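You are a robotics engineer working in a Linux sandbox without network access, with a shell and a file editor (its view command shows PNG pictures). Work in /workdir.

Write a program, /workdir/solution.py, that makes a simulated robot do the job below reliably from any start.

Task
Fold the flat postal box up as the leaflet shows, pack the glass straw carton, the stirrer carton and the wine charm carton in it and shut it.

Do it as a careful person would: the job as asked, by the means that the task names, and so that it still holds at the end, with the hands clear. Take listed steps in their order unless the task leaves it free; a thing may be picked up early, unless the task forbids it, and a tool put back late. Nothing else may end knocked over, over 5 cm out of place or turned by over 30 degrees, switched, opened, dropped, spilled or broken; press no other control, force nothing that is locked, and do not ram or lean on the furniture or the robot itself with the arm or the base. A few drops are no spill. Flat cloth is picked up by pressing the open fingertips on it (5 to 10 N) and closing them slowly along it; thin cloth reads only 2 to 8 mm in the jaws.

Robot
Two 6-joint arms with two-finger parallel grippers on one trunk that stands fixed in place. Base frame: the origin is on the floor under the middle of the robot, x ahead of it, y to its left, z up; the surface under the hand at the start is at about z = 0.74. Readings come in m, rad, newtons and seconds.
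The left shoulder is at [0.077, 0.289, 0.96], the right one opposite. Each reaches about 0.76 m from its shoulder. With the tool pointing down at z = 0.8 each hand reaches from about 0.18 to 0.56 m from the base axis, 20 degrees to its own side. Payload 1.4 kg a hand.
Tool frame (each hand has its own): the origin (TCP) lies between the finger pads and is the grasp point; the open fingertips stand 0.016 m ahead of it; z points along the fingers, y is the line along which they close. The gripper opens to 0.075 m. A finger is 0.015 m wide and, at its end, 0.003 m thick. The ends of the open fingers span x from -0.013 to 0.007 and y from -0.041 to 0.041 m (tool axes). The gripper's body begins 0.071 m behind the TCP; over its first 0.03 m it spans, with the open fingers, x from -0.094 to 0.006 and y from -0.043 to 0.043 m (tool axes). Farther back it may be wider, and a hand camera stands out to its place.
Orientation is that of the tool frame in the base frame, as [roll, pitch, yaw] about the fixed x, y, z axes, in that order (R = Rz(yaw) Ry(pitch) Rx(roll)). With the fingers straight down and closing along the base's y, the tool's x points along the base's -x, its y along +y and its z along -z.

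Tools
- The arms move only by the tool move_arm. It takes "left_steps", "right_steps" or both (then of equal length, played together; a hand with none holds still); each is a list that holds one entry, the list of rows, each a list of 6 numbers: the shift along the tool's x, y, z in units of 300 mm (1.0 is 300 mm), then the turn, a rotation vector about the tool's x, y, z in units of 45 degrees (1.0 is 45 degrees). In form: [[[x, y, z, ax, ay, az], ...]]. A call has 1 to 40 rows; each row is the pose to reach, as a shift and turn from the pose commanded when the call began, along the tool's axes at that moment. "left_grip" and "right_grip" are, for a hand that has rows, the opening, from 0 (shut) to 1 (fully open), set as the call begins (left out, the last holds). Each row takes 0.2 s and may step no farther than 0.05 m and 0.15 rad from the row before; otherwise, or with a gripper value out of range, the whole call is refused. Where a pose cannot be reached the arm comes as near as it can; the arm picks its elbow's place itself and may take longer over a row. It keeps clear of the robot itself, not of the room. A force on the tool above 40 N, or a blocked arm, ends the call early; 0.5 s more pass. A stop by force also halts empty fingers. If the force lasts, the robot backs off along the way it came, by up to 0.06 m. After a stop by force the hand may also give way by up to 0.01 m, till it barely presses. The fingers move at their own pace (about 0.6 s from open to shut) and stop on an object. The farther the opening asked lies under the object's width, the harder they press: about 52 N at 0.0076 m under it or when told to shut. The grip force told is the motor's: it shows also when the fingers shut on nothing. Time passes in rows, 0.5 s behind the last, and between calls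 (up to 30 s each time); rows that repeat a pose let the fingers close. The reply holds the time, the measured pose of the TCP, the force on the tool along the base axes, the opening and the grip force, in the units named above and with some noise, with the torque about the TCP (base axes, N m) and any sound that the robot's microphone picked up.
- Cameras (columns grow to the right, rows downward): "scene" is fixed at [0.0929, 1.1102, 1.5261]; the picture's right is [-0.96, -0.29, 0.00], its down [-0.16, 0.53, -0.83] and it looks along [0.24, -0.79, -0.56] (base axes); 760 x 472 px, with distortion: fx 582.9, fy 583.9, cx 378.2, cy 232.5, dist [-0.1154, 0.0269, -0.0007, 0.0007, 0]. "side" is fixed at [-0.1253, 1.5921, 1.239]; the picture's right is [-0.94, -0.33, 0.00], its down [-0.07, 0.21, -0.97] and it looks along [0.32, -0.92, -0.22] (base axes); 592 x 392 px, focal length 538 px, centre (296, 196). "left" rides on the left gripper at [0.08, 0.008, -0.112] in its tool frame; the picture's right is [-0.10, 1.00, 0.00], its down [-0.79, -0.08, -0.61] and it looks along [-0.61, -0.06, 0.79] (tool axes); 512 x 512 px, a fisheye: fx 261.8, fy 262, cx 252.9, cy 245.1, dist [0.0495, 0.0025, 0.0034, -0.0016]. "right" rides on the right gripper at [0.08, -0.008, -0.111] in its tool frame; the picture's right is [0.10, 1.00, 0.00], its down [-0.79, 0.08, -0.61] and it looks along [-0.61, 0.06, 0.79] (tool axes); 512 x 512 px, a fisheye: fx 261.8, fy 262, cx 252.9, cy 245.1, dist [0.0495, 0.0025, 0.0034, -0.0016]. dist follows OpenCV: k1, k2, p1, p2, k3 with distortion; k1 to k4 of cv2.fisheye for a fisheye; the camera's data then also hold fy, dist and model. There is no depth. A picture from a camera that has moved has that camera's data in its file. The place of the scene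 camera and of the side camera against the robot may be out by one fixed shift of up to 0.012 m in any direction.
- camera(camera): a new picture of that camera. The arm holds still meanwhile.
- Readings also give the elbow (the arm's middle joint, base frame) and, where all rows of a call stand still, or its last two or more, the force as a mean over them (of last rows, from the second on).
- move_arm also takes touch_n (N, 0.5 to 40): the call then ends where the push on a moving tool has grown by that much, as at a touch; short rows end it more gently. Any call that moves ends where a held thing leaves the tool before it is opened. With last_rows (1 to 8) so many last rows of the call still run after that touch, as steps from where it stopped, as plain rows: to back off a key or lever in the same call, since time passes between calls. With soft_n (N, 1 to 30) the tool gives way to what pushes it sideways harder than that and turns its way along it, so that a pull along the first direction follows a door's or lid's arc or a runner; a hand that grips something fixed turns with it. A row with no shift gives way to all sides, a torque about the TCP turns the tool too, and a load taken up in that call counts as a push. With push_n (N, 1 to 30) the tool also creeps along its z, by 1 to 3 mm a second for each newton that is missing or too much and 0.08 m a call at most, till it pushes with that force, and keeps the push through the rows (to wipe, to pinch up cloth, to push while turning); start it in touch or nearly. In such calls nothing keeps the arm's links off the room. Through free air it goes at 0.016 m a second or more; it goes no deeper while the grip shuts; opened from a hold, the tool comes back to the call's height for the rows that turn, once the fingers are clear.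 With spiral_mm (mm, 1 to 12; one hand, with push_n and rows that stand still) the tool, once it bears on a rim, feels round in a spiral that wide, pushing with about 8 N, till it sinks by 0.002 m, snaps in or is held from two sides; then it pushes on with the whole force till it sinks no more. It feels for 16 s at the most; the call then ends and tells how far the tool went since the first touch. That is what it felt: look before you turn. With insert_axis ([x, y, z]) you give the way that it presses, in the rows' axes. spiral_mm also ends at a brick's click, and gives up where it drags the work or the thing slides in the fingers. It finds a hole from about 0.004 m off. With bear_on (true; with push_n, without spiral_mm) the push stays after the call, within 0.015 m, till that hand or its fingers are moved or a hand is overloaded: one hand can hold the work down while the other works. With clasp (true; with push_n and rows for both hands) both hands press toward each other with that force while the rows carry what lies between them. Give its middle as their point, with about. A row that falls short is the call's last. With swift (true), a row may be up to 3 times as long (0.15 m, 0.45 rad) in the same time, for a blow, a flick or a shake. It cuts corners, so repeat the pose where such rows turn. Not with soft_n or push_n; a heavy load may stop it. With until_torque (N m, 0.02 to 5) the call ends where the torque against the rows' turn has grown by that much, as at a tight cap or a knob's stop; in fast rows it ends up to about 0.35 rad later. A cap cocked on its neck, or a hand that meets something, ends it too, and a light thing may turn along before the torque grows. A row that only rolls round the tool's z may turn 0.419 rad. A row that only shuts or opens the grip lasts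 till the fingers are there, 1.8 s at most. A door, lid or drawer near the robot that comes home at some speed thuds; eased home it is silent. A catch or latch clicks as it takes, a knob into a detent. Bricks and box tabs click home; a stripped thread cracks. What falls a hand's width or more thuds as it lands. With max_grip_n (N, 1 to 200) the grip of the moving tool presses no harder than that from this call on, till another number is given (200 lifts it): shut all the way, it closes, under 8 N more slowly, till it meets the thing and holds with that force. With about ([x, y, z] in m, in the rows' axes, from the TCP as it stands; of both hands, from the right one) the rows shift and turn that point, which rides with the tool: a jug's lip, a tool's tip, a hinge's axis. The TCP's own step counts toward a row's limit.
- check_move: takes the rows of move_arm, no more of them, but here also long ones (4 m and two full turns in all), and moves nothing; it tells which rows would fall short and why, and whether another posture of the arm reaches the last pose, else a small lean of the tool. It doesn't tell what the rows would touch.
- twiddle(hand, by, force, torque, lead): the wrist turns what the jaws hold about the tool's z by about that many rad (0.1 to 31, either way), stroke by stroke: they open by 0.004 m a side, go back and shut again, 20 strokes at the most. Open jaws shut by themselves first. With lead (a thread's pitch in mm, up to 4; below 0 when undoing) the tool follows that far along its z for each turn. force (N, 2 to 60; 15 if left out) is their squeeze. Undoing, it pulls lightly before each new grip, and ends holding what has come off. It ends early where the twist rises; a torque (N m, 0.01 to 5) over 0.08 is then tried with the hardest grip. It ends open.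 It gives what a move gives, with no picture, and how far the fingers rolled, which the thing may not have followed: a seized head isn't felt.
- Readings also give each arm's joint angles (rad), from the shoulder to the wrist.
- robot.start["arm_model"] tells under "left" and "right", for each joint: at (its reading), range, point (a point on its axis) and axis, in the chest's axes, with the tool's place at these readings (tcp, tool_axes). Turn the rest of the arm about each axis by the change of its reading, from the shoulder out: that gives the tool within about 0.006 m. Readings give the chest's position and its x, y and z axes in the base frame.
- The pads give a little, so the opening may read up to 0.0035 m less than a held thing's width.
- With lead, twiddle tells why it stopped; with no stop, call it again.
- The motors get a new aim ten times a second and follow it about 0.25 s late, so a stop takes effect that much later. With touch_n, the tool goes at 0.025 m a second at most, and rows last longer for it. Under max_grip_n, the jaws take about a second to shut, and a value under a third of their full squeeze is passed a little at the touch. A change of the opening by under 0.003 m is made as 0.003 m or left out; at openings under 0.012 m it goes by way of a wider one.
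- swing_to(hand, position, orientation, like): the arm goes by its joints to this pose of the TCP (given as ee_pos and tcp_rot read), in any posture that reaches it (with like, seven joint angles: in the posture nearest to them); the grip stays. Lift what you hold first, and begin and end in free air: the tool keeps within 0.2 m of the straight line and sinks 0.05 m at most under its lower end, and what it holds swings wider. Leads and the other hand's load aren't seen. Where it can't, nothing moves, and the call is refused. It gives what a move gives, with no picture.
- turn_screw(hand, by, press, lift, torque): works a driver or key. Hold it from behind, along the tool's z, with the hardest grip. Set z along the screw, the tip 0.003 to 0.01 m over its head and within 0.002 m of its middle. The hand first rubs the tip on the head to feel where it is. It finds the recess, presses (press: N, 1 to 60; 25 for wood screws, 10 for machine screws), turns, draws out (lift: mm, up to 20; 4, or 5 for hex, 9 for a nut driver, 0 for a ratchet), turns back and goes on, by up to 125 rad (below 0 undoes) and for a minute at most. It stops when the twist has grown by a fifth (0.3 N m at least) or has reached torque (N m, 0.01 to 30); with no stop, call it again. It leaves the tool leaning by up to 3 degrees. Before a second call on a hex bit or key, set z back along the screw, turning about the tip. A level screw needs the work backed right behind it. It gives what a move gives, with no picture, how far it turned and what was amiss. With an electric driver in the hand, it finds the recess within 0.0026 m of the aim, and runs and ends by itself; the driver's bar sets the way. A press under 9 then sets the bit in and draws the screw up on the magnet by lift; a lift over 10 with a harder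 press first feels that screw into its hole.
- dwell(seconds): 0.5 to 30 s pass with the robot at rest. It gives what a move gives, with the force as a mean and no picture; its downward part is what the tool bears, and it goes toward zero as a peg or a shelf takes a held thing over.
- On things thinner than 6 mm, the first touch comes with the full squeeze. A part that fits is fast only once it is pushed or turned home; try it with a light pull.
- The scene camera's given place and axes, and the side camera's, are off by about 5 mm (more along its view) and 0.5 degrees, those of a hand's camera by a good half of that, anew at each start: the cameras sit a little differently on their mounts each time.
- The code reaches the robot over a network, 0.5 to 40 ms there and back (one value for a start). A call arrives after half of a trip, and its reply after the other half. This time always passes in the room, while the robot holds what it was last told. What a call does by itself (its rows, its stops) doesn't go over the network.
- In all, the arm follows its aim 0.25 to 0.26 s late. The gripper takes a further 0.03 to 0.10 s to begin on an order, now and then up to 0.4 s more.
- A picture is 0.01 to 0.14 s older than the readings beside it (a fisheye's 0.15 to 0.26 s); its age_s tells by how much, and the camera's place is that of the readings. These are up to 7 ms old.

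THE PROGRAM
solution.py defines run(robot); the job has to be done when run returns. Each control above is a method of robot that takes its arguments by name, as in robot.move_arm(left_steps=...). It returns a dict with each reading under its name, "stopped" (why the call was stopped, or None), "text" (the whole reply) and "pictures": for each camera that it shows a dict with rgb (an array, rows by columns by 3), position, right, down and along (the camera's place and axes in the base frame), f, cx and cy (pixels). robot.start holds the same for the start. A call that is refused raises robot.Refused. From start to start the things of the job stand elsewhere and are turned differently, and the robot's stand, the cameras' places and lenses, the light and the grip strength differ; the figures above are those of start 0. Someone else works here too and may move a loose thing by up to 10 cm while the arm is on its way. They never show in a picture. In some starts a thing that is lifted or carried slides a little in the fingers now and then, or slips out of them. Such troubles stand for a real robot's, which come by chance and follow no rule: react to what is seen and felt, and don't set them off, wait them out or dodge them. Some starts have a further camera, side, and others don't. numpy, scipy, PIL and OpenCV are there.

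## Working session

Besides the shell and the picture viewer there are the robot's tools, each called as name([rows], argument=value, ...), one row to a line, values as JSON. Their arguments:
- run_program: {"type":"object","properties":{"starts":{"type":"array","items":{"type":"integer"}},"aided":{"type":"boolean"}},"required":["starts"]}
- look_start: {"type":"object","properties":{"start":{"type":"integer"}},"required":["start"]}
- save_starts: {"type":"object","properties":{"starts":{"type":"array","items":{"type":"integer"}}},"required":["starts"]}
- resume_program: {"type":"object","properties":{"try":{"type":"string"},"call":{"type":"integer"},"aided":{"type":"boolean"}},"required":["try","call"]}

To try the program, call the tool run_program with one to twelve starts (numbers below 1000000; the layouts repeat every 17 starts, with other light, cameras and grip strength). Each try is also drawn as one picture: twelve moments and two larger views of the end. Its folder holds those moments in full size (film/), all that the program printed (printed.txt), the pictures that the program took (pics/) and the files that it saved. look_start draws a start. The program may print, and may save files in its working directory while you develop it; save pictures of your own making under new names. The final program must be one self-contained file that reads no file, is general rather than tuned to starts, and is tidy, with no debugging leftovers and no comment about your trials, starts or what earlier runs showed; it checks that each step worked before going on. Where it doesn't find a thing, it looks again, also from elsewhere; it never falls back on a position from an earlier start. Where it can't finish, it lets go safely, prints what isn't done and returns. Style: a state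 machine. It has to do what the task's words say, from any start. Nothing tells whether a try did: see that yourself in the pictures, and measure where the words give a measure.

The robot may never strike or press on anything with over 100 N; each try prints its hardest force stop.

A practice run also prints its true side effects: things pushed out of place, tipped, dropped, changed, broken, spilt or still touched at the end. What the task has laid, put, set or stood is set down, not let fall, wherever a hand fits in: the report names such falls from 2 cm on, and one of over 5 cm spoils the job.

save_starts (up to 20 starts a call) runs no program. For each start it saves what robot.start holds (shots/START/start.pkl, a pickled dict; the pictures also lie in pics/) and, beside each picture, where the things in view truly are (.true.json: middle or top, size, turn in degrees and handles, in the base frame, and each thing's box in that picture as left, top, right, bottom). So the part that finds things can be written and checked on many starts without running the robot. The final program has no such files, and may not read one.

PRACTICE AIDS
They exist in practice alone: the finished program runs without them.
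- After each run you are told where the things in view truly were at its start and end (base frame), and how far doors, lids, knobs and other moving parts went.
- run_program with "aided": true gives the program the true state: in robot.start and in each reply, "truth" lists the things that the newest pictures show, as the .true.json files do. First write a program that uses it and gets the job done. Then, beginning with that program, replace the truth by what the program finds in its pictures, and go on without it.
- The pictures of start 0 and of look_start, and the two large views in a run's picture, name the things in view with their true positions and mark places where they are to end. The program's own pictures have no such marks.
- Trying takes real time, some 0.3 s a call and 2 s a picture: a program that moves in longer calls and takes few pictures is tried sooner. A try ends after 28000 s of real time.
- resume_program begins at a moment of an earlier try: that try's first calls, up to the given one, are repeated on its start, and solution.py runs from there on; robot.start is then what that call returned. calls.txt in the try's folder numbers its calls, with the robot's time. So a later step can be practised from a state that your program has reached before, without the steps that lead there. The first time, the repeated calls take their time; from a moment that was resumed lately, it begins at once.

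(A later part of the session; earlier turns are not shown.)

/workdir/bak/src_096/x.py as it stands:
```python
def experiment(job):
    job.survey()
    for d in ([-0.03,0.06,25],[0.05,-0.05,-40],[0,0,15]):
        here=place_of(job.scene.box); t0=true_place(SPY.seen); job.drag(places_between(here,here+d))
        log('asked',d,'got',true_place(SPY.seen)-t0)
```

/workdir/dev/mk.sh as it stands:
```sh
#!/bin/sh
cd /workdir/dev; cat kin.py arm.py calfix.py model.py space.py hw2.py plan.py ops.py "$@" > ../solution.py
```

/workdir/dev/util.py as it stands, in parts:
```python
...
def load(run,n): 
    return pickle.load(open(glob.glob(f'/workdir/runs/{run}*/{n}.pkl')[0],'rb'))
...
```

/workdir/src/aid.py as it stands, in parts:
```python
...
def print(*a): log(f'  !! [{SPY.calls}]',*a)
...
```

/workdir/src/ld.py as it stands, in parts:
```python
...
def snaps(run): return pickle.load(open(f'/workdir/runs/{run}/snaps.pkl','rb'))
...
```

```bash
cd /workdir; R=$(ls runs | tail -1); cat runs/$R/log.txt; python3 src/tr.py $R 553 700 | cut -c1-150 | head -40
```

```text
resume ('101_start8', 553)
[553] t=1017 cpu=1 clamping the front wall
   plan 2.0 l z[ 0.  0. -1.] at [ 0.41  0.18 92.86] -> ^90 | front 90/90 top 86/70 inner 94/108 | l1.5 l1.5 l1.2 err -3 -1 0.2
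[572] t=1054 cpu=2 seating the front wall
   plan 2.0 l z[ 0.1 -0.  -1. ] at [ 0.41  0.18 93.06] -> ^90 | front 90/90 top 86/70 inner 94/108 | l1.1 l1.1 l1.2 err -5 -0 0.1
[585] t=1077 cpu=3 clamping the front wall
   plan 2.0 l z[ 0.  0. -1.] at [ 0.41  0.18 92.98] -> ^90 | front 88/90 top 86/70 inner 94/108 | l1.5 l1.5 l1.2 err -4 -1 0.2
[604] t=1113 cpu=4 seating the front wall
   plan 2.0 l z[ 0.1  0.  -1. ] at [ 0.41  0.18 93.12] -> ^90 | front 90/90 top 86/70 inner 94/108 | l1.1 l1.2 l1.2 err -4 -0 0.2
[617] t=1136 cpu=5 clamping the front wall
   plan 2.0 l z[ 0.  0. -1.] at [ 0.41  0.18 93.12] -> ^90 | front 44/52 top 86/54 inner 94/65 | l1.5 l1.5 l1.1 l1.1 err -3 -1 0.1
    -> ^90 ^71 ^90 ^90 | ear_lf 4/89 ear_rf 103/90 front -3/52 top 63/54 inner 27/65 | l0.7 l1.1 l0.9 l1.0 err -3 -0 0.0
[651] t=1195 cpu=7 bending front
   [655] view 20 left does not fit
   [658] search True s1.0 l0.4 err -2 1 -0.1
  !! [660] In state fold_front: the jaws missed the card.
   [665] view 23 left does not fit
   [668] search True s0.9 l1.2 r0.4 err -6 1 -0.2
   [671] view 26 right does not fit
   [674] search True s0.9 l1.3 r0.4 err -5 2 -0.2
[674] t=1233 cpu=28 rolling the front wall
   [691] stopped: stopped in row 2 (right hand): the force on the tool passed its limit at 40 N (the readings are from after the
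  !! [691] In state fold_front: stopped in row 2 (right hand): the force on the tool passed its limit at 40 N (the readings are from after the stop); the commanded pose is now the measured one.
[704] t=1281 cpu=30 rolling the front wall
   [714] view 34 right does not fit
   [717] search True l0.7 r0.8 r0.6 l1.2 l0.8 s1.1 l0.5 err -7 1 -0.5
   [752] right hand out of reac: row 9 (row 9: the arm would meet the other arm; short by 0.012 m and 0.035 rad)
   plan 1.0 l z[-0.1 -0.5 -0.9] at [ 0.41  0.18 93.4 ] plan 1.5 r z[ 0.4 -0.5 -0.8] at [ 0.45  0.17 93.53] plan 1.5 r z[ 0.4 -0.5 -0.8] at [ 0.46  0.16 93.55] -> ^57 ^56 ^122 ^118 | ear_lf 94/96 ear_rf 95/96 front 52/52 top 78/51 inner 34/66 | r0.7 r0.8 l1.3 l1.0 err -7 -1 -0.1
[771] t=1371 cpu=38 rolling the front wall
   plan 1.3 r z[ 0.4 -0.5 -0.8] at [ 0.47  0.18 93.96] -> ^82 ^55 ^137 ^124 | ear_lf 95/95 ear_rf 94/96 front 43/52 top 60/13 inner 26/67 | l1.0 r0.8 r0.4 r1.1 err -5 -2 0.0
[815] t=1436 cpu=40 rolling the front wall
[815] t=1436 cpu=41 sliding the box
    -> ^92 | side_l 90/89 front 44/52 top 60/13 inner 29/67 | l1.2 l1.0 l1.0 err -7 -0 0.1
   [880] view 52 right does not fit
   [883] search True l1.1 r1.2 r1.0 r1.0 s1.0 l0.9 err -6 -1 0.2
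   plan 1.7 r z[ 0.4 -0.3 -0.9] at [ 0.41  0.15 81.55] -> ^89 ^39 ^100 ^96 | ear_lf 97/90 ear_rf 96/90 front 97/52 top 60/15 inner 26/82 | r0.6 err -7 -1 0.1
[886] t=1549 cpu=52 rolling the front wall
  !! [886] In state fold_front: rolling the front wall did not work.
  !! [890] Not done: the front wall is not rolled over the ears; its tabs are not home; the lid's wings are not folded; the back wall is not raised; the lid's flap is not folded; the cartons are not all packed; the lid is not shut.
end [890] t=1557 cpu=52 ear_lf=90 top=15 inner=82 front=52 side_l=92 ear_lb=94 ear_rf=90 side_r=92 ear_rb=94
554 mo 90 70 108 box(-0.2,-5.5,-0.1) | l [-107.3 57.5 104.6] e[-0.1 2.8 1.1] F[0. 0. 0.] o36.1 | r [-405.5 63.1 290. ] e[ 0.4 2.1 -1.5] F[0. 0. 0.] o7
555 mo 90 70 108 box(-0.2,-5.5,-0.1) | l [-73. 0. 93.] e[ 0.5 -1. 0.3] F[0. 0. 0.] o36.1 
556 dw 90 70 108 box(-0.2,-5.5,-0.1) 
558 mo 90 70 108 box(-0.2,-5.2,-0.1) | l [-73. 0. 8.] e[ 0.2 -0.4 -0.1] F[0. 0. 0.] o36.1 
559 mo 90 70 110 box(2.8,-4.9,0.0) | l [-73. 0. 8.] e[ 0.7 1.8 -3.2] F[0. 0. 0.] o8.8 
560 mo 90 70 110 box(2.8,-4.9,0.0) 
561 mo 90 70 110 box(2.8,-4.9,0.0) | l [-72.4 1.5 4.9] e[ 0.6 -0.6 0.2] F[ 0. 0. -14.] o8.6 
562 dw 90 71 110 box(2.8,-4.9,0.0) 
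563 mo 90 70 108 box(2.4,-4.9,0.0) | l [-72.4 1.5 4.9] e[ 1.2 -0.4 -4. ] F[ 0. 0. -14.] o15.4 
564 mo 90 70 108 box(2.4,-4.9,0.0) | l [-72.4 1.5 8.9] e[ 0.3 3.1 -3.9] F[0. 0. 0.] o15.4 
565 mo 90 70 108 box(2.4,-4.9,0.0) | l [-72.4 1.5 8.9] e[ 0.9 2.9 -4.6] F[0. 0. 0.] o49.5 
566 mo 90 70 108 box(2.4,-4.9,0.0) | l [-72.4 1.5 93.9] e[ 0.1 -0.7 -2.4] F[0. 0. 0.] o49.5 
567 mo 90 70 108 box(2.4,-4.9,0.0) | l [-64.2 -0.7 127. ] e[ 1.1 0.3 -1.9] F[0. 0. 0.] o74.6 
568 dw 90 70 108 box(2.4,-4.9,0.0) 
570 mo 90 70 108 box(0.3,-3.6,-0.1) | l [-107.3 57.2 104.6] e[-0.7 0.9 -1.3] F[0. 0. 0.] o74.6 
571 dw 90 70 108 box(0.3,-3.6,-0.1) 
573 mo 90 70 108 box(0.5,-3.5,-0.2) | l [-107. 57.5 104.6] e[-2.9 2. -0.4] F[0. 0. 0.] o0.0 
574 mo 90 70 108 box(0.5,-3.5,-0.2) | l [-73.2 0. 116. ] e[-0.2 -0.4 -0.6] F[0. 0. 0.] o0.0 
575 dw 90 70 108 box(0.5,-3.5,-0.2) 
577 mo 90 70 108 box(0.6,-3.8,-0.1) | l [-73.2 0. 56. ] e[1.1 1.5 2.6] F[ 0. 0. -18.] o0.0 
578 dw 90 70 108 box(0.6,-3.8,-0.1) 
579 mo 90 70 108 box(0.6,-4.0,-0.1) | l [-73.2 0. 116. ] e[ 3.4 -0.5 -2.3] F[0. 0. 0.] o0.0 
580 mo 90 70 108 box(0.6,-4.0,-0.1) | l [-92. 0.7 127. ] e[ 1.9 -1. -0.6] F[0. 0. 0.] o75.0 
581 dw 90 70 108 box(0.6,-4.0,-0.1) 
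583 mo 90 70 108 box(-0.4,-4.8,-0.1) | l [-107.3 57.3 104.6] e[ 1.2 0.2 -1.2] F[0. 0. 0.] o75.0 
584 dw 90 70 108 box(-0.4,-4.8,-0.1) 
586 mo 90 70 108 box(-0.1,-4.7,-0.1) | l [-106.9 57.3 104.6] e[-0.8 1.8 0.4] F[0. 0. 0.] o36.1 
587 mo 90 70 108 box(-0.1,-4.7,-0.1) | l [-73. 0. 93.] e[ 0.3 -1.2 -0.8] F[0. 0. 0.] o36.1 
588 dw 90 70 108 box(-0.1,-4.7,-0.1) 
590 mo 90 70 108 box(-0.1,-4.4,-0.1) | l [-73. 0. 8.] e[2.7 1.6 1.2] F[0. 0. 0.] o36.1 
591 mo 90 70 110 box(4.3,-4.3,-0.1) | l [-73. 0. 8.] e[ 1.9 2.8 -0.6] F[0. 0. 0.] o8.8 
592 mo 90 70 110 box(4.3,-4.3,-0.1) 
593 mo 90 70 110 box(4.9,-3.1,-0.2) | l [-70.9 2.7 7.4] e[1.2 0.6 0.2] F[ 0. 0. -14.] o8.6 
594 dw 90 70 110 box(4.9,-3.1,-0.2) 
595 mo 90 70 108 box(4.3,-3.3,-0.1) | l [-70.9 2.7 7.4] e[ 3. 0.5 -6.1] F[ 0. 0. -14.] o15.6 
596 mo 90 70 108 box(4.3,-3.3,-0.1) | l [-70.9 2.7 11.4] e[ 1.9 2.4 -2.9] F[0. 0. 0.] o15.6 
597 mo 90 70 108 box(4.3,-3.3,-0.1) | l [-70.9 2.7 11.4] e[ 1.1 1.4 -1.3] F[0. 0. 0.] o49.5 
598 mo 90 70 108 box(4.3,-3.3,-0.1) | l [-70.9 2.7 96.4] e[ 0. -0.3 -1.2] F[0. 0. 0.] o49.5 
599 mo 90 70 108 box(4.3,-3.3,-0.1) | l [-64.2 -0.7 127. ] e[ 0.5 1.3 -1. ] F[0. 0. 0.] o74.6 
600 dw 90 70 108 box(4.3,-3.3,-0.1) 
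```

```bash
cd /workdir; cat > src/t9.py <<'E'
import sys,pickle,numpy as np
def show(run,first=None,n=9):
    R=pickle.load(open(f'/workdir/runs/{run}/rec.pkl','rb'))
    i=[m for m,k in enumerate(R) if k['angles'].get('inner',0)>106 and k['call']>=(first or 0)][0]
    print(run)
    for k in R[i:i+n]:
        a=k['angles']
        if 'top' not in a: continue
        f,t,n_=np.radians([a['front'],a['top'],a['inner']])
        d=lambda s:np.array([-np.cos(s),np.sin(s)])
        p=53*d(f)+6.7*d(f+t)+54.7*d(f+t+n_)
        h=min(('left','right'),key=lambda h:k['ways'][h]['point'][2]+ (k['r'][h+'_opening']<0.002))
        print('  ',k['call'],a['front'],a['top'],a['inner'],'tab x %.2f z %.2f'%(p[0],p[1]+1.5),'o%.1f g%.0f'%(k['r'][h+'_opening']*1e3,k['r'][h+'_grasp_force']),'ears',a.get('ear_lf'),a.get('ear_rf'),'sides',a.get('side_l'),a.get('side_r'))
show('101_start8',n=6); show('103_start8',559,5);show('103_start8',623,7); show('101_start5',n=5); show('101_start5',535,2); show('101_start9',n=6); show('102_start8',n=11); show('095_start0',n=6)
E
python3 src/t9.py 2>&1 | head -70; python3 - <<'E'
import pickle
k=pickle.load(open('/workdir/runs/101_start8/snaps.pkl','rb'))[553]['seen']
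for n,t in k.items():
    if 'inner' in n or 'wall top' in n or n=='flat postal box' or 'front wall' in n or 'left front ear' in n: print(n,{a:b for a,b in t.items() if a not in('name','box')})
E
```

```text
101_start8
   526 89.7 69.7 107.0 tab x 9.43 z 2.26 o11.4 g16 ears 89.6 89.6 sides 90.2 91.3
   527 89.8 69.7 108.5 tab x 8.00 z 2.18 o10.1 g30 ears 89.6 89.6 sides 90.2 91.3
   528 89.9 69.5 109.3 tab x 7.42 z 2.17 o9.9 g28 ears 89.6 89.6 sides 90.2 91.3
   529 89.9 72.9 107.3 tab x 6.21 z 1.78 o8.8 g31 ears 89.6 89.6 sides 90.2 91.3
   530 89.8 69.9 108.3 tab x 8.01 z 2.16 o15.6 g0 ears 89.6 89.6 sides 90.2 91.3
   531 89.8 69.9 108.3 tab x 8.01 z 2.16 o49.7 g0 ears 89.6 89.6 sides 90.2 91.3
103_start8
   559 90.0 69.9 110.2 tab x 6.20 z 2.10 o8.8 g18 ears 89.6 89.6 sides 90.2 91.3
   560 90.0 70.0 110.2 tab x 6.11 z 2.09 o8.6 g36 ears 89.6 89.6 sides 90.2 91.3
   561 90.0 70.4 109.7 tab x 6.22 z 2.05 o8.6 g37 ears 89.6 89.6 sides 90.2 91.3
   562 90.0 70.6 109.6 tab x 6.13 z 2.03 o8.6 g37 ears 89.6 89.6 sides 90.2 91.3
   563 89.8 69.6 108.5 tab x 8.09 z 2.19 o15.4 g0 ears 89.6 89.6 sides 90.2 91.3
103_start8
   623 90.0 70.4 109.7 tab x 6.22 z 2.05 o8.6 g33 ears 89.6 89.6 sides 90.2 91.2
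   624 90.0 70.5 109.7 tab x 6.12 z 2.04 o8.6 g33 ears 89.6 89.6 sides 90.2 91.2
   625 90.0 71.2 109.0 tab x 6.15 z 1.96 o8.6 g33 ears 89.6 89.6 sides 90.2 91.2
   626 90.0 71.3 108.8 tab x 6.25 z 1.95 o8.6 g34 ears 89.6 89.6 sides 90.2 91.2
   627 89.5 70.0 105.3 tab x 10.77 z 2.37 o15.6 g0 ears 89.6 89.6 sides 90.2 91.2
   628 89.3 71.2 101.4 tab x 13.38 z 2.58 o15.8 g2 ears 89.6 89.6 sides 90.2 91.2
   629 80.1 58.3 66.5 tab x 45.51 z 35.13 o50.2 g1 ears 89.1 89.6 sides 90.2 91.2
101_start5
   518 89.8 69.8 108.4 tab x 8.00 z 2.17 o10.2 g29 ears 89.6 89.6 sides 91.0 91.3
   519 89.9 69.5 109.2 tab x 7.52 z 2.17 o9.9 g27 ears 89.6 89.6 sides 91.0 91.3
   520 89.9 69.8 109.1 tab x 7.34 z 2.14 o9.9 g25 ears 89.6 89.6 sides 91.0 91.3
   521 89.6 76.9 102.1 tab x 7.48 z 1.38 o16.0 g0 ears 89.6 89.6 sides 90.9 91.3
   522 89.6 77.1 101.9 tab x 7.49 z 1.36 o50.0 g0 ears 89.6 89.6 sides 90.9 91.3
Traceback (most recent call last):
  File "/workdir/src/t9.py", line 14, in <module>
    show('101_start8',n=6); show('103_start8',559,5);show('103_start8',623,7); show('101_start5',n=5); show('101_start5',535,2); show('101_start9',n=6); show('102_start8',n=11); show('095_start0',n=6)
                                                                                                       ~~~~^^^^^^^^^^^^^^^^^^^^
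  File "/workdir/src/t9.py", line 4, in show
    i=[m for m,k in enumerate(R) if k['angles'].get('inner',0)>106 and k['call']>=(first or 0)][0]
      ~~~~~~~~~~~~~~~~~~~~~~~~~~~~~~~~~~~~~~~~~~~~~~~~~~~~~~~~~~~~~~~~~~~~~~~~~~~~~~~~~~~~~~~~~^^^
IndexError: list index out of range
flat postal box {'centre': [0.418, 0.178, 0.741], 'size': [0.203, 0.153, 0.003], 'yaw': 3.0, 'tilt': 0, 'foot_top_z': [0.74, 0.743]}
flat postal box left front ear {'centre': [0.35, 0.102, 0.768], 'handles': [[0.372, 0.102, 0.757]], 'moves': 'turns', 'axis': [0.0, 0.0, 1.0], 'pivot': [0.32, 0.1, 0.769], 'now': 89.6, 'shut_open': [90.0, 0.0]}
flat postal box wall top {'centre': [0.422, 0.105, 0.796], 'moves': 'turns', 'axis': [-1.0, -0.05, 0.0], 'pivot': [0.422, 0.101, 0.795], 'now': 70.0, 'shut_open': [90.0, 0.0]}
flat postal box inner wall {'centre': [0.421, 0.109, 0.771], 'handles': [[0.421, 0.11, 0.753]], 'moves': 'turns', 'axis': [-1.0, -0.05, 0.0], 'pivot': [0.422, 0.108, 0.797], 'now': 107.8, 'shut_open': [90.0, 0.0]}
flat postal box front wall {'centre': [0.422, 0.102, 0.768], 'moves': 'turns', 'axis': [-1.0, -0.05, 0.0], 'pivot': [0.422, 0.102, 0.741], 'now': 89.7, 'shut_open': [90.0, 0.0]}
```

```bash
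cd /workdir/src; ls -la; wc -l *.py; cat mk.sh; cat x.py
```

```text
total 380
drwxr-xr-x  2 agent agent  4096 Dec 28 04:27 .
drwxr-xr-x 12 agent agent  4096 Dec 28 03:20 ..
-rw-r--r--  1 agent agent  3428 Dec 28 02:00 a_geometry.py
-rw-r--r--  1 agent agent  7643 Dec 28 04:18 aid.py
-rw-r--r--  1 agent agent  5363 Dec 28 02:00 aid_old.py
-rw-r--r--  1 agent agent 11769 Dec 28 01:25 b_arm.py
-rw-r--r--  1 agent agent  4764 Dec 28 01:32 c_box.py
-rw-r--r--  1 agent agent  7274 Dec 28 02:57 d1_camera.py
-rw-r--r--  1 agent agent  8781 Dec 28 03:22 d2_edges.py
-rw-r--r--  1 agent agent 14159 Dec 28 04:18 d3_tracker.py
-rw-r--r--  1 agent agent  9012 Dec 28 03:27 d4_scene.py
-rw-r--r--  1 agent agent  2913 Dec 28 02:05 d_room.py
-rw-r--r--  1 agent agent  8842 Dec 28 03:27 e2_eyes.py
-rw-r--r--  1 agent agent 11245 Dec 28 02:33 e_motion.py
-rw-r--r--  1 agent agent 11576 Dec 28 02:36 f_planner.py
-rw-r--r--  1 agent agent   560 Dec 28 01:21 forces.py
-rw-r--r--  1 agent agent 23421 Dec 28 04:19 g_steps.py
-rw-r--r--  1 agent agent 21251 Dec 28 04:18 h_job.py
-rw-r--r--  1 agent agent  2023 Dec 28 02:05 ld.py
-rw-r--r--  1 agent agent   871 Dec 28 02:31 lg.py
-rwxr-xr-x  1 agent agent   386 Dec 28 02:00 mk.sh
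-rw-r--r--  1 agent agent   616 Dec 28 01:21 mont.py
-rw-r--r--  1 agent agent   754 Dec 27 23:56 off.py
-rw-r--r--  1 agent agent   897 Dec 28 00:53 rec.py
-rw-r--r--  1 agent agent  1557 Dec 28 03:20 rp.py
-rw-r--r--  1 agent agent  1541 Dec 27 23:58 stub.py
-rw-r--r--  1 agent agent   148 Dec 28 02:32 sub.py
-rw-r--r--  1 agent agent  1198 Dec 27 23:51 t0.py
-rw-r--r--  1 agent agent  1233 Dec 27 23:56 t1.py
-rw-r--r--  1 agent agent   684 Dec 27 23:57 t2.py
-rw-r--r--  1 agent agent   511 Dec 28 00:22 t3.py
-rw-r--r--  1 agent agent   970 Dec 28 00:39 t4.py
-rw-r--r--  1 agent agent   504 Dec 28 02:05 t5.py
-rw-r--r--  1 agent agent  1193 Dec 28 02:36 t6.py
-rw-r--r--  1 agent agent   800 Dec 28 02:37 t7.py
-rw-r--r--  1 agent agent   720 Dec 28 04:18 t8.py
-rw-r--r--  1 agent agent  1011 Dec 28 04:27 t9.py
-rw-r--r--  1 agent agent  1465 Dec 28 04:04 tr.py
-rw-r--r--  1 agent agent  1567 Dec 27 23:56 truth.py
-rw-r--r--  1 agent agent   158 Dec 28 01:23 v1.py
-rw-r--r--  1 agent agent   326 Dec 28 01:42 v10.py
-rw-r--r--  1 agent agent  2290 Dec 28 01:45 v11.py
-rw-r--r--  1 agent agent   276 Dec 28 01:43 v12.py
-rw-r--r--  1 agent agent   516 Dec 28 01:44 v13.py
-rw-r--r--  1 agent agent   871 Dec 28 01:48 v14.py
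-rw-r--r--  1 agent agent   856 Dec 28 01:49 v15.py
-rw-r--r--  1 agent agent   500 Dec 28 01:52 v16.py
-rw-r--r--  1 agent agent   634 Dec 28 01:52 v17.py
-rw-r--r--  1 agent agent  1423 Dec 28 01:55 v18.py
-rw-r--r--  1 agent agent   301 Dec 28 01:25 v2.py
-rw-r--r--  1 agent agent   537 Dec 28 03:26 v20.py
-rw-r--r--  1 agent agent   770 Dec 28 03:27 v21.py
-rw-r--r--  1 agent agent   860 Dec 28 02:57 v22.py
-rw-r--r--  1 agent agent   625 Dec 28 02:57 v23.py
-rw-r--r--  1 agent agent  1425 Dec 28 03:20 v24.py
-rw-r--r--  1 agent agent   711 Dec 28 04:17 v25.py
-rw-r--r--  1 agent agent   923 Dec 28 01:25 v3.py
-rw-r--r--  1 agent agent  1336 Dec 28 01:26 v4.py
-rw-r--r--  1 agent agent  2547 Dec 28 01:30 v5.py
-rw-r--r--  1 agent agent  1802 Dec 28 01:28 v6.py
-rw-r--r--  1 agent agent   636 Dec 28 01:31 v7.py
-rw-r--r--  1 agent agent   855 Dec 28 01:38 v8.py
-rw-r--r--  1 agent agent   556 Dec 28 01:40 v9.py
-rw-r--r--  1 agent agent   514 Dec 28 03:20 variants.py
-rw-r--r--  1 agent agent  2433 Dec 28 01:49 voff.py
-rw-r--r--  1 agent agent   125 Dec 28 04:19 x.py
   126 a_geometry.py
   113 aid.py
    78 aid_old.py
   247 b_arm.py
   101 c_box.py
   155 d1_camera.py
   151 d2_edges.py
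   264 d3_tracker.py
   170 d4_scene.py
    54 d_room.py
   179 e2_eyes.py
   223 e_motion.py
   218 f_planner.py
     6 forces.py
   421 g_steps.py
   466 h_job.py
    30 ld.py
    14 lg.py
     8 mont.py
    13 off.py
    10 rec.py
    28 rp.py
    21 stub.py
     2 sub.py
    16 t0.py
    20 t1.py
    11 t2.py
     9 t3.py
    16 t4.py
     9 t5.py
    22 t6.py
    11 t7.py
     8 t8.py
    14 t9.py
    20 tr.py
    19 truth.py
     3 v1.py
     5 v10.py
    37 v11.py
     6 v12.py
     8 v13.py
    11 v14.py
    12 v15.py
     8 v16.py
    12 v17.py
    19 v18.py
     7 v2.py
     9 v20.py
    13 v21.py
    12 v22.py
    11 v23.py
    23 v24.py
    14 v25.py
    12 v3.py
    22 v4.py
    34 v5.py
    22 v6.py
     8 v7.py
    12 v8.py
     7 v9.py
     5 variants.py
    40 voff.py
     5 x.py
  3650 total
#!/bin/sh
# mk.sh [extra dev files]
cd /workdir/src
python3 - "$@" <<'P'
import sys
parts='a_geometry b_arm c_box d1_camera d2_edges d3_tracker d_room d4_scene e_motion f_planner g_steps e2_eyes h_job'.split()
text='\n\n\n'.join(open(f).read().strip('\n') for f in [p+'.py' for p in parts]+sys.argv[1:])+'\n'
compile(text,'solution.py','exec'); open('../solution.py','w').write(text)
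P
RESUME=[('101_start8',553)]
def experiment(job):
    job.last_step='seating the front wall'
    job.run()
UNTIL='fold_wings'
```

```bash
cd /workdir/src; cat h_job.py
```

```text
# ======================================================================== the job

UNDONE = {'survey': 'the blank was not found', 'fold_sides': 'the sides are not folded up',
          'fold_ears': 'the ears are not folded in', 'fold_front': 'the front wall is not rolled over the ears',
          'latch_front': 'its tabs are not home', 'fold_wings': "the lid's wings are not folded",
          'fold_back': 'the back wall is not raised', 'fold_flap': "the lid's flap is not folded",
          'pack': 'the cartons are not all packed', 'shut': 'the lid is not shut', 'finish': 'the hands are not clear'}
LIFTED = 17.5       # from this angle on, a fingertip gets under the edge of a side or a wing


class Job:
    """The state machine. Each state checks what is seen, does one step if need be, and names the next state."""

    def __init__(self, robot):
        self.scene = Scene(robot.start)
        self.hands = Hands(robot, self.scene)
        self.eyes = Eyes(self.hands, self.scene)
        self.tracker, self.tries, self.troubles = self.scene.tracker, Counter(), Counter()
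        self.stage, self.last_step, self.handled = self.survey, None, ()

    @property
    def angles(self):
        return self.scene.angles

    # ---- the states

    def survey(self):
        self.eyes.survey()
        return self.fold_sides

    def fold_sides(self):
        waiting = [name for name in SIDES if self.angles[name] < 84]
        if not waiting:
            return self.fold_ears
        name = max(waiting, key=self.ease) if len(waiting) > 1 else waiting[0]
        step = self.lift_edge if self.too_low(name) else self.sweep
        step(name)
        return self.fold_sides

    def fold_ears(self):
        for name in EARS:
            if self.angles[name] < 88:
                self.bend(name, partial(ear_bending, name))
                return self.fold_ears
        return self.fold_front

    def fold_front(self):
        if self.angles['front'] > 80 and self.angles['top'] + self.angles['inner'] > 165:
            return self.latch_front
        if self.angles['front'] < 9:
            self.bend('front', front_tipping)
        else:
            self.roll_front()
        return self.fold_front

    def latch_front(self):
        if self.last_step != 'seating the front wall':
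            self.seat_front()
        elif self.hands.heard.count('click') >= 2:
            return self.fold_wings
        else:
            self.clamp_front()
        return self.fold_front

    def fold_wings(self):
        for name in WINGS:
            if self.angles[name] < 90:
                step = self.lift_edge if self.too_low(name) else self.sweep
                step(name)
                return self.fold_wings
        return self.fold_back

    def fold_back(self):
        if self.angles['back'] > 25:
            return self.fold_flap
        self.raise_back()
        return self.fold_back

    def fold_flap(self):
        if self.angles['flap'] > 75:
            return self.pack
        self.bend('flap', flap_bending)
        return self.fold_flap

    def pack(self):
        for carton in self.scene.cartons:
            if carton.berth is None:
                self.pack_carton(carton)
                return self.pack
        return self.shut

    def shut(self):
        if self.angles['back'] + self.angles['lid'] > 173:
            return self.finish
        self.shut_lid()
        return self.shut

    def finish(self):
        for hand in SIDE:
            self.hands.park(hand)

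    def recover(self):
        """Let go, get clear and see anew what the last step has done."""
        self.get_clear()
        if self.stage != self.survey:
            self.tracker.expect({name: self.angles[name] + self.angles['inner'] * (name == 'top') for name in self.handled})
            if self.tracker.lost:
                self.eyes.find_box()
            self.eyes.inspect()
        self.handled = ()
        return self.stage

    def give_up(self):
        undone = list(UNDONE)[list(UNDONE).index(self.stage.__name__):]
        with suppress(Trouble):
            self.get_clear()
            self.finish()
            undone.remove('finish')
        if undone:
            print('Not done:', '; '.join(UNDONE[name] for name in undone) + '.')

    def run(self):
        state = self.survey
        while state:
            if state.__name__ in UNDONE:
                self.stage = state
            try:
                state = state()
            except Trouble as trouble:
                print(f'In state {state.__name__}: {trouble}.')
                self.troubles[self.stage.__name__] += 1
                hopeless = isinstance(trouble, Hopeless) or self.troubles[self.stage.__name__] > 10
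                state = self.give_up if hopeless else self.recover

    # ---- what all steps share

    def count(self, what, most):
        self.tries[what] += 1
        if self.tries[what] > most:
            raise Hopeless(f'{what} did not work')

    def too_low(self, name):
        """Whether a panel's edge has to be lifted further before a finger gets under it."""
        if self.last_step == f'folding {name}':
            return self.angles[name] < LIFTED + 9
        return self.angles[name] < LIFTED - 0.8 * max(self.tries[f'lifting {name}'] - 3, 0)

    def begin(self, what, most, make_step, handled):
        """Plan a step and take up its stances; returns the plan, the working hand and its path."""
        self.count(what, most)
        plan = self.prepare(make_step)
        hand, path = self.engage(plan)
        self.last_step, self.handled = what, handled
        return plan, hand, path

    def get_clear(self):
        """Set down what is carried, let go of the card and draw the hands back from it."""
        scene, hands = self.scene, self.hands
        for hand, arm in scene.arms.items():
            if scene.carried and arm.grip == 0 and arm.opening > 0.01:
                self.put_back(hand)
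            if (panel_gaps(gripper_balls(arm.tool, arm.opening), scene.panels).min() < 0.03 or arm.point[2] < TABLE + 0.05):
                way = way_of(arm.tool)
                hands.move({hand: [way.shifted(UP * 0.002)]})
                if arm.opening > arm.grip + 0.001 or arm.opening > 0.03:
                    hands.grip(hand, min(arm.opening + 0.022, WIDE))
                hands.move({hand: [way.withdrawn(0.03), way.withdrawn(0.04).shifted(UP * 0.05)]}, step=0.015)
        if scene.carried:
            scene.carried.carton.pose, scene.carried = None, None

    def prepare(self, make_step):
        """Plan a step; slide the box to a better place first if it cannot be done well where the box lies."""
        for slides_left in (3, 2, 1, 0):
            step = make_step(self.angles)
            plan = step.plan(self.scene.box, self.scene.room)
            worth = plan.score - 4 * effort(step.home, place_of(self.scene.box)) if plan else -np.inf
            grips = worth < 0.7 and slides_left and self.handles()
            places = better_place(step, self.scene, worth + 0.4) if grips else None
            slide = None if places is None else best_slide(grips, places, self.scene)
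            if not slide:
                break
            self.slide(*slide)
        if not plan:
            raise Trouble('the arms do not reach the box')
        return plan

    def hover(self, stance):
        """Go to the first stop of a stance and look from there; returns its path for what was seen."""
        first = next(iter(stance.path(self.scene).values()))[0]
        self.hands.travel(stance.hand, first.way, first.opening)
        self.eyes.confirm(stance.hand)
        return stance.path(self.scene)

    def engage(self, plan):
        """Set the holding hand on the box, if there is one, and bring the working one over its work."""
        if plan.holder:
            self.hands.park(plan.worker.hand)
            self.hands.press(plan.holder.hand, self.hover(plan.holder)['hold'][0].way)
        else:
            self.hands.park(OTHER[plan.worker.hand])
        return plan.worker.hand, self.hover(plan.worker)

    def release(self, plan, expected):
        """Take the holding hand off, and see to what angles the panels have sprung back."""
        if plan.holder:
            self.hands.lift(plan.holder.hand)
        self.review(expected)

    def review(self, expected):
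        self.handled = ()
        self.tracker.expect(expected)
        self.eyes.inspect()

    def take(self, hand, path, force=200):
        self.hands.move({hand: ways_of(path['near'])}, step=0.012)
        self.hands.grip(hand, 0, force)
        if not 0.0008 < self.hands[hand].opening < 0.005:
            raise Trouble('the jaws missed the card')

    def let_go(self, hand, path):
        self.hands.move({hand: ways_of(path['ease'])}, step=0.012)
        self.hands.grip(hand, path['ease'][0].opening)
        self.hands.move({hand: ways_of(path['leave'])}, step=0.015)

    # ---- the steps

    def handles(self):
        """The grips by which the box can be slid from where it lies, or None."""
        names = [name for name in SIDES if self.angles[name] > LIFTED - 3]
        grips = names and handle_grips(names, self.angles)
        return grips if grips and grips.best(self.scene.box, self.scene.room) > -np.inf else None

    def ease(self, name):
        """How well a side can be lifted where the blank lies, and then be folded or serve as a handle."""
        box, room, lifted = self.scene.box, self.scene.room, {**self.angles, name: max(self.angles[name], 20)}
        plans = edge_lifting(name, self.angles).plan(box, room), sweeping(name, lifted).plan(box, room)
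        lift, sweep = (plan.score if plan else -9 for plan in plans)
        return lift + max(sweep, handle_grips([name], lifted).best(box, room)) + min(self.angles[name], 20) / 5

    def slide(self, stance, places):
        self.count('sliding the box', 30)
        hand, path = self.engage(Plan(0, stance, None))
        self.take(hand, path)
        name, grip = stance.option.detail, path['work'][-1].way.shifted().within(inverse(self.scene.box))
        ways, self.handled = [grip.within(box) for box in on_table(places)], [name]
        try:
            self.hands.move({hand: [way.shifted(UP * 0.003) for way in ways] + ways[-1:]}, step=0.015, turn=0.08)
        finally:
            self.tracker.put(place_of(self.hands[hand].tool @ inverse(grip.tool)))
        self.let_go(hand, stance.path(self.scene))
        self.review({name: path['leave'][0].angles[name]})

    def lift_edge(self, name):
        plan, hand, _ = self.begin(f'lifting {name}', 14, partial(edge_lifting, name), [name])
        hands, lift, rest = self.hands, plan.worker.option.detail, max(self.angles[name], 0)

        def way(*arguments, **more):
            return lift.way(inside, *arguments, **more).within(self.scene.box)

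        inside = lift.inside(0.069, rest)
        above = [way(-2.4, WIDE).shifted(UP * height) for height in (0.012, 0.005, 0.001)]
        hands.move({hand: above + [way(-2.4, WIDE, 2, -1), way(-2.4, WIDE, 14, -2)]})
        hands.grip(hand, 0, 5)
        if hands[hand].opening > 0.05:
            inside = lift.inside(hands[hand].opening, rest)
            for count, (angle, roll, opening, up) in enumerate(lift.rows(inside, rest)):
                pull = np.interp(angle, [25, 50], [6, 1.8])
                hands.move({hand: [way(roll, opening, 24 * plan.worker.share, up, pull)]}, {hand: 0},
                           max_grip_n=11 + 0.4 * (count % 2))
                if hands[hand].opening < opening - 0.012:
                    hands.grip(hand, 0.9 * WIDE)
                    break
            else:
                hands.wait(3)
        else:
            angle, roll = rest, -2.4
        hands.move({hand: [way(roll, WIDE, 3)]}, {hand: WIDE}, max_grip_n=200)
        hands.move({hand: [way(roll, WIDE), way(roll / 2, WIDE).shifted(UP * 0.06)]})
        self.release(plan, {name: max(rest_after(angle), rest)})

    def sweep(self, name):
        plan, hand, path = self.begin(f'folding {name}', 5, partial(sweeping, name), with_children(name))
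        hands, expected = self.hands, {part: self.angles[part] for part in with_children(name)}
        hands.move({hand: ways_of(path['near'], path['work'][:1])}, step=0.008)
        if not hands.push_round(hand, path['work'], name):
            hands.lift(hand)
        else:
            if path['bear']:
                self.bear_down(hand, name, ways_of(path['bear']))
            else:
                hands.wait(6)
            back = [stop.way.shifted() for stop in path['work'][-2::-1] if stop.angles[name] > 90 - 10 * (name in WINGS)]
            hands.move({hand: back + [back[-1].shifted(UP * 0.06)]})
            expected = {**dict.fromkeys(expected, -37), name: 91 if name in SIDES else 99}
        self.release(plan, expected)

    def bear_down(self, hand, name, ways):
        """Keep a side folded over for a while, with the force that keeps the fingertip on the last way."""
        crease, outward, _, _ = hinge(name, {})

        def angle(point):
            lever = apply(inverse(self.scene.box), point) - crease
            return azimuth([lever @ outward, lever[2]]) % 360

        share, end = 0.9, self.hands.time + 11
        self.hands.move({hand: ways[:1]}, step=0.008)
        while self.hands.time < end:
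            self.hands.move({hand: [ways[-1].pushing(ways[-1].force * share)]})
            share = np.clip(share + 0.04 * (angle(ways[-1].point) + 3 - angle(self.hands[hand].point)), 0.3, 1.25)

    def bend(self, name, make_step):
        plan, hand, path = self.begin(f'bending {name}', 6, make_step, [name])
        self.take(hand, path)
        self.hands.move({hand: ways_of(path['work'])}, step=0.012, turn=0.08)
        self.hands.wait(8)
        self.let_go(hand, path)
        self.release(plan, {name: path['leave'][0].angles[name]})

    def roll_front(self):
        plan, hand, path = self.begin('rolling the front wall', 4, rolling, ['front', 'top'])
        hands = self.hands
        for stop in path['near'] + path['work']:
            hands.move({hand: [stop.way]}, {hand: stop.opening}, step=0.008)
        hands.follow(hand, path['roll'], lambda stop: (0 if stop.way.torque.any() else 0.025, 0.008, 0.025), 0.005)
        last, box = path['roll'][-1].way.within(inverse(self.scene.box)), self.scene.box

        def astride(opening):
            at = TIP - Y * np.sign(last.axes[0, 1]) * opening / 2
            return Way([-0.0781, last.point[1], 0.003], last.axes, -UP * 5, at).within(box)

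        hands.move({hand: [astride(0.04)]}, step=0.005)
        hands.lift(plan.holder.hand, 0.03)
        for opening in (0.03, 0.02, 0.012):
            hands.move({hand: [astride(opening)]}, {hand: opening}, step=0.005)
        self.tracker.put(place_of(box) + box[:3, 0] * 0.005)
        self.squeeze_front(hand)

    def clamp_front(self):
        _, hand, path = self.begin('clamping the front wall', 5, clamping, ['front', 'top'])
        self.hands.move({hand: ways_of(path['near'], path['work'])}, step=0.012)
        self.squeeze_front(hand)

    def squeeze_front(self, hand):
        """Squeeze the front wall's layers between the jaws, so that the inner wall's tabs come over their slots."""
        hands, arm = self.hands, self.hands[hand]
        hands.heard = ''
        for force in (20, 32):
            hands.grip(hand, 0, force)
        way = Way(arm.point, arm.way.axes, at=arm.way.at)
        hands.move({hand: [way, way.pushing(-UP * 14)]})
        hands.wait(4)
        all_layers = 0.006 < arm.opening < 0.013
        hands.grip(hand, 0.016)
        hands.move({hand: [way.shifted(UP * 0.004)]})
        hands.grip(hand, 0.05)
        hands.lift(hand, 0.085)
        self.see_front(all_layers)

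    def seat_front(self):
        _, hand, path = self.begin('seating the front wall', 8, seating, ['front'])
        self.hands.press(hand, path['hold'][0].way)
        self.hands.wait(2)
        self.hands.lift(hand)
        self.see_front(True)

    def see_front(self, rolled):
        """See how the front wall stands; `rolled` tells that the inner wall should be hanging behind it."""
        if rolled:
            self.tracker.assume({'top': 86, 'inner': 94, 'ear_lf': 90, 'ear_rf': 90}, 1)
            self.review({'front': 90})
        if not rolled or self.angles['front'] < 80:
            self.review({'front': 50, 'top': 90, 'ear_lf': 95, 'ear_rf': 95})

    def raise_back(self):
        plan, hand, path = self.begin('raising the back wall', 5, back_raising, ['back', 'lid'])
        self.take(hand, path, 12)
        if self.hands.push_round(hand, path['work'], 'back', step=0.015, keep=0.8, most=4):
            self.hands.wait(6)
        self.let_go(hand, path)
        self.release(plan, {'back': 33, 'lid': -1})

    def carton_grips(self, carton):
        """The hand that takes a carton best, and its grips with their merits."""
        choices, best = picking(carton, self.scene), (-np.inf, None, [])
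        for hand in SIDE if choices else ():
            fits = choices.fits(hand, self.scene.box, self.scene.room, 30)
            scores = rating(fits.merits, fits.rooms) - 1.5
            if scores.max(initial=-np.inf) > best[0]:
                best = scores.max(), hand, [(choices.options[n].detail, score) for n, score in zip(fits.numbers, scores)]
        return best[1:]

    def pack_carton(self, carton):
        """Take a carton to its slot. One that has fallen into the box stays there if it cannot be taken."""
        scene, hands, what = self.scene, self.hands, f'packing the {carton.name}'
        self.count(what, 8)
        if carton.pose is None:
            self.eyes.find_carton(carton)
        hand, grips = self.carton_grips(carton)
        if scene.in_box(carton) and (not grips or self.tries[what] > 4):
            carton.berth = inverse(scene.box) @ carton.pose
            return
        if not grips:
            carton.pose = None
            raise Trouble(f'no hand reaches the {carton.name}')
        plan = self.prepare(partial(placing, hand, carton, grips, scene.bed(carton)))
        grip, opening = plan.worker.option.detail
        self.pick(hand, carton, grip, opening)
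        hands.travel(hand, plan.worker.path(scene)['hover'][0].way)
        scene.see_grip(self.eyes.confirm(hand))
        self.set_down(hand, plan.worker.path(scene)['work'][0].way.tool @ inverse(grip.tool))
        carton.berth = inverse(scene.box) @ carton.pose
        self.eyes.check_packed()

    def pick(self, hand, carton, grip, opening):
        hands = self.hands
        hands.park(OTHER[hand])
        hands.travel(hand, grip.within(carton.pose).shifted(UP * 0.08), opening)
        self.eyes.confirm_carton(hand, carton)
        way = grip.within(carton.pose)
        hands.move({hand: [way.shifted(UP * 0.03), way.shifted(UP * 0.012)]})
        hands.move({hand: [way]}, step=0.004)
        hands.grip(hand, 0, 20)
        if abs(hands[hand].opening - carton.size[1]) > 0.005:
            raise Trouble(f'the jaws missed the {carton.name}')
        self.scene.pick_up(carton, grip)
        hands.move({hand: [way.shifted(UP * 0.01), way.shifted(UP * 0.08)]}, step=0.015)

    def set_down(self, hand, goal):
        """Lower the carried carton to that pose till it rests, and let it go."""
        (carton, grip, _), hands = self.scene.carried, self.hands
        way = grip.within(goal)
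        hands.move({hand: [way.shifted(UP * height) for height in (0.08, 0.04, 0.008)]}, step=0.012)
        hands.move({hand: [way, way.pushing(-UP * 3)]}, step=0.004)
        if hands[hand].point[2] > way.point[2] + 0.012:
            raise Trouble(f'the {carton.name} has caught on something')
        carton.pose, self.scene.carried = goal, None
        hands.grip(hand, carton.size[1] + 0.005)
        hands.move({hand: [way.shifted(UP * 0.03), way.shifted(UP * 0.08)]}, step=0.012)

    def put_back(self, hand):
        carton, grip, _ = self.scene.carried
        self.hands.move({hand: [way_of(self.hands[hand].tool).shifted(UP * 0.04)]})
        self.hands.travel(hand, grip.within(carton.pose).shifted(UP * 0.08))
        self.set_down(hand, carton.pose)
        self.scene.note_cartons()

    def shut_lid(self):
        for hand in SIDE:
            self.hands.grip(hand, max(self.hands[hand].grip, 0.022))
        plan, hand, path = self.begin('shutting the lid', 4, shutting, ['back', 'lid', 'flap'])
        hands, guide = self.hands, plan.holder.hand
        hands.move({hand: ways_of(path['near'], path['work'][:1])}, step=0.008)
        hands.follow(hand, path['work'][1:], lambda stop: (0.012, 0.01, 0.012), 0.01)
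        hands.follow(hand, path['tuck'], lambda stop: (0.012, 0.01, 0.025))
        way, away = hands[guide].way, -self.scene.box[:3, 0]
        shifts = NOTHING, UP * 0.004, UP * 0.01 + away * 0.02, UP * 0.04 + away * 0.06
        hands.move({guide: [way.shifted(shift) for shift in shifts]}, step=0.01)
        hands.follow(hand, path['alone'], lambda stop: (0.012, 0.01, 0.025))
        hands.move({hand: [path['alone'][-1].way.pushing(-UP * 9)]})
        hands.wait(5)
        hands.lift(hand, 0.1)
        self.review({'back': 88, 'lid': 93, 'flap': 87})


def run(robot):
    Job(robot).run()
```

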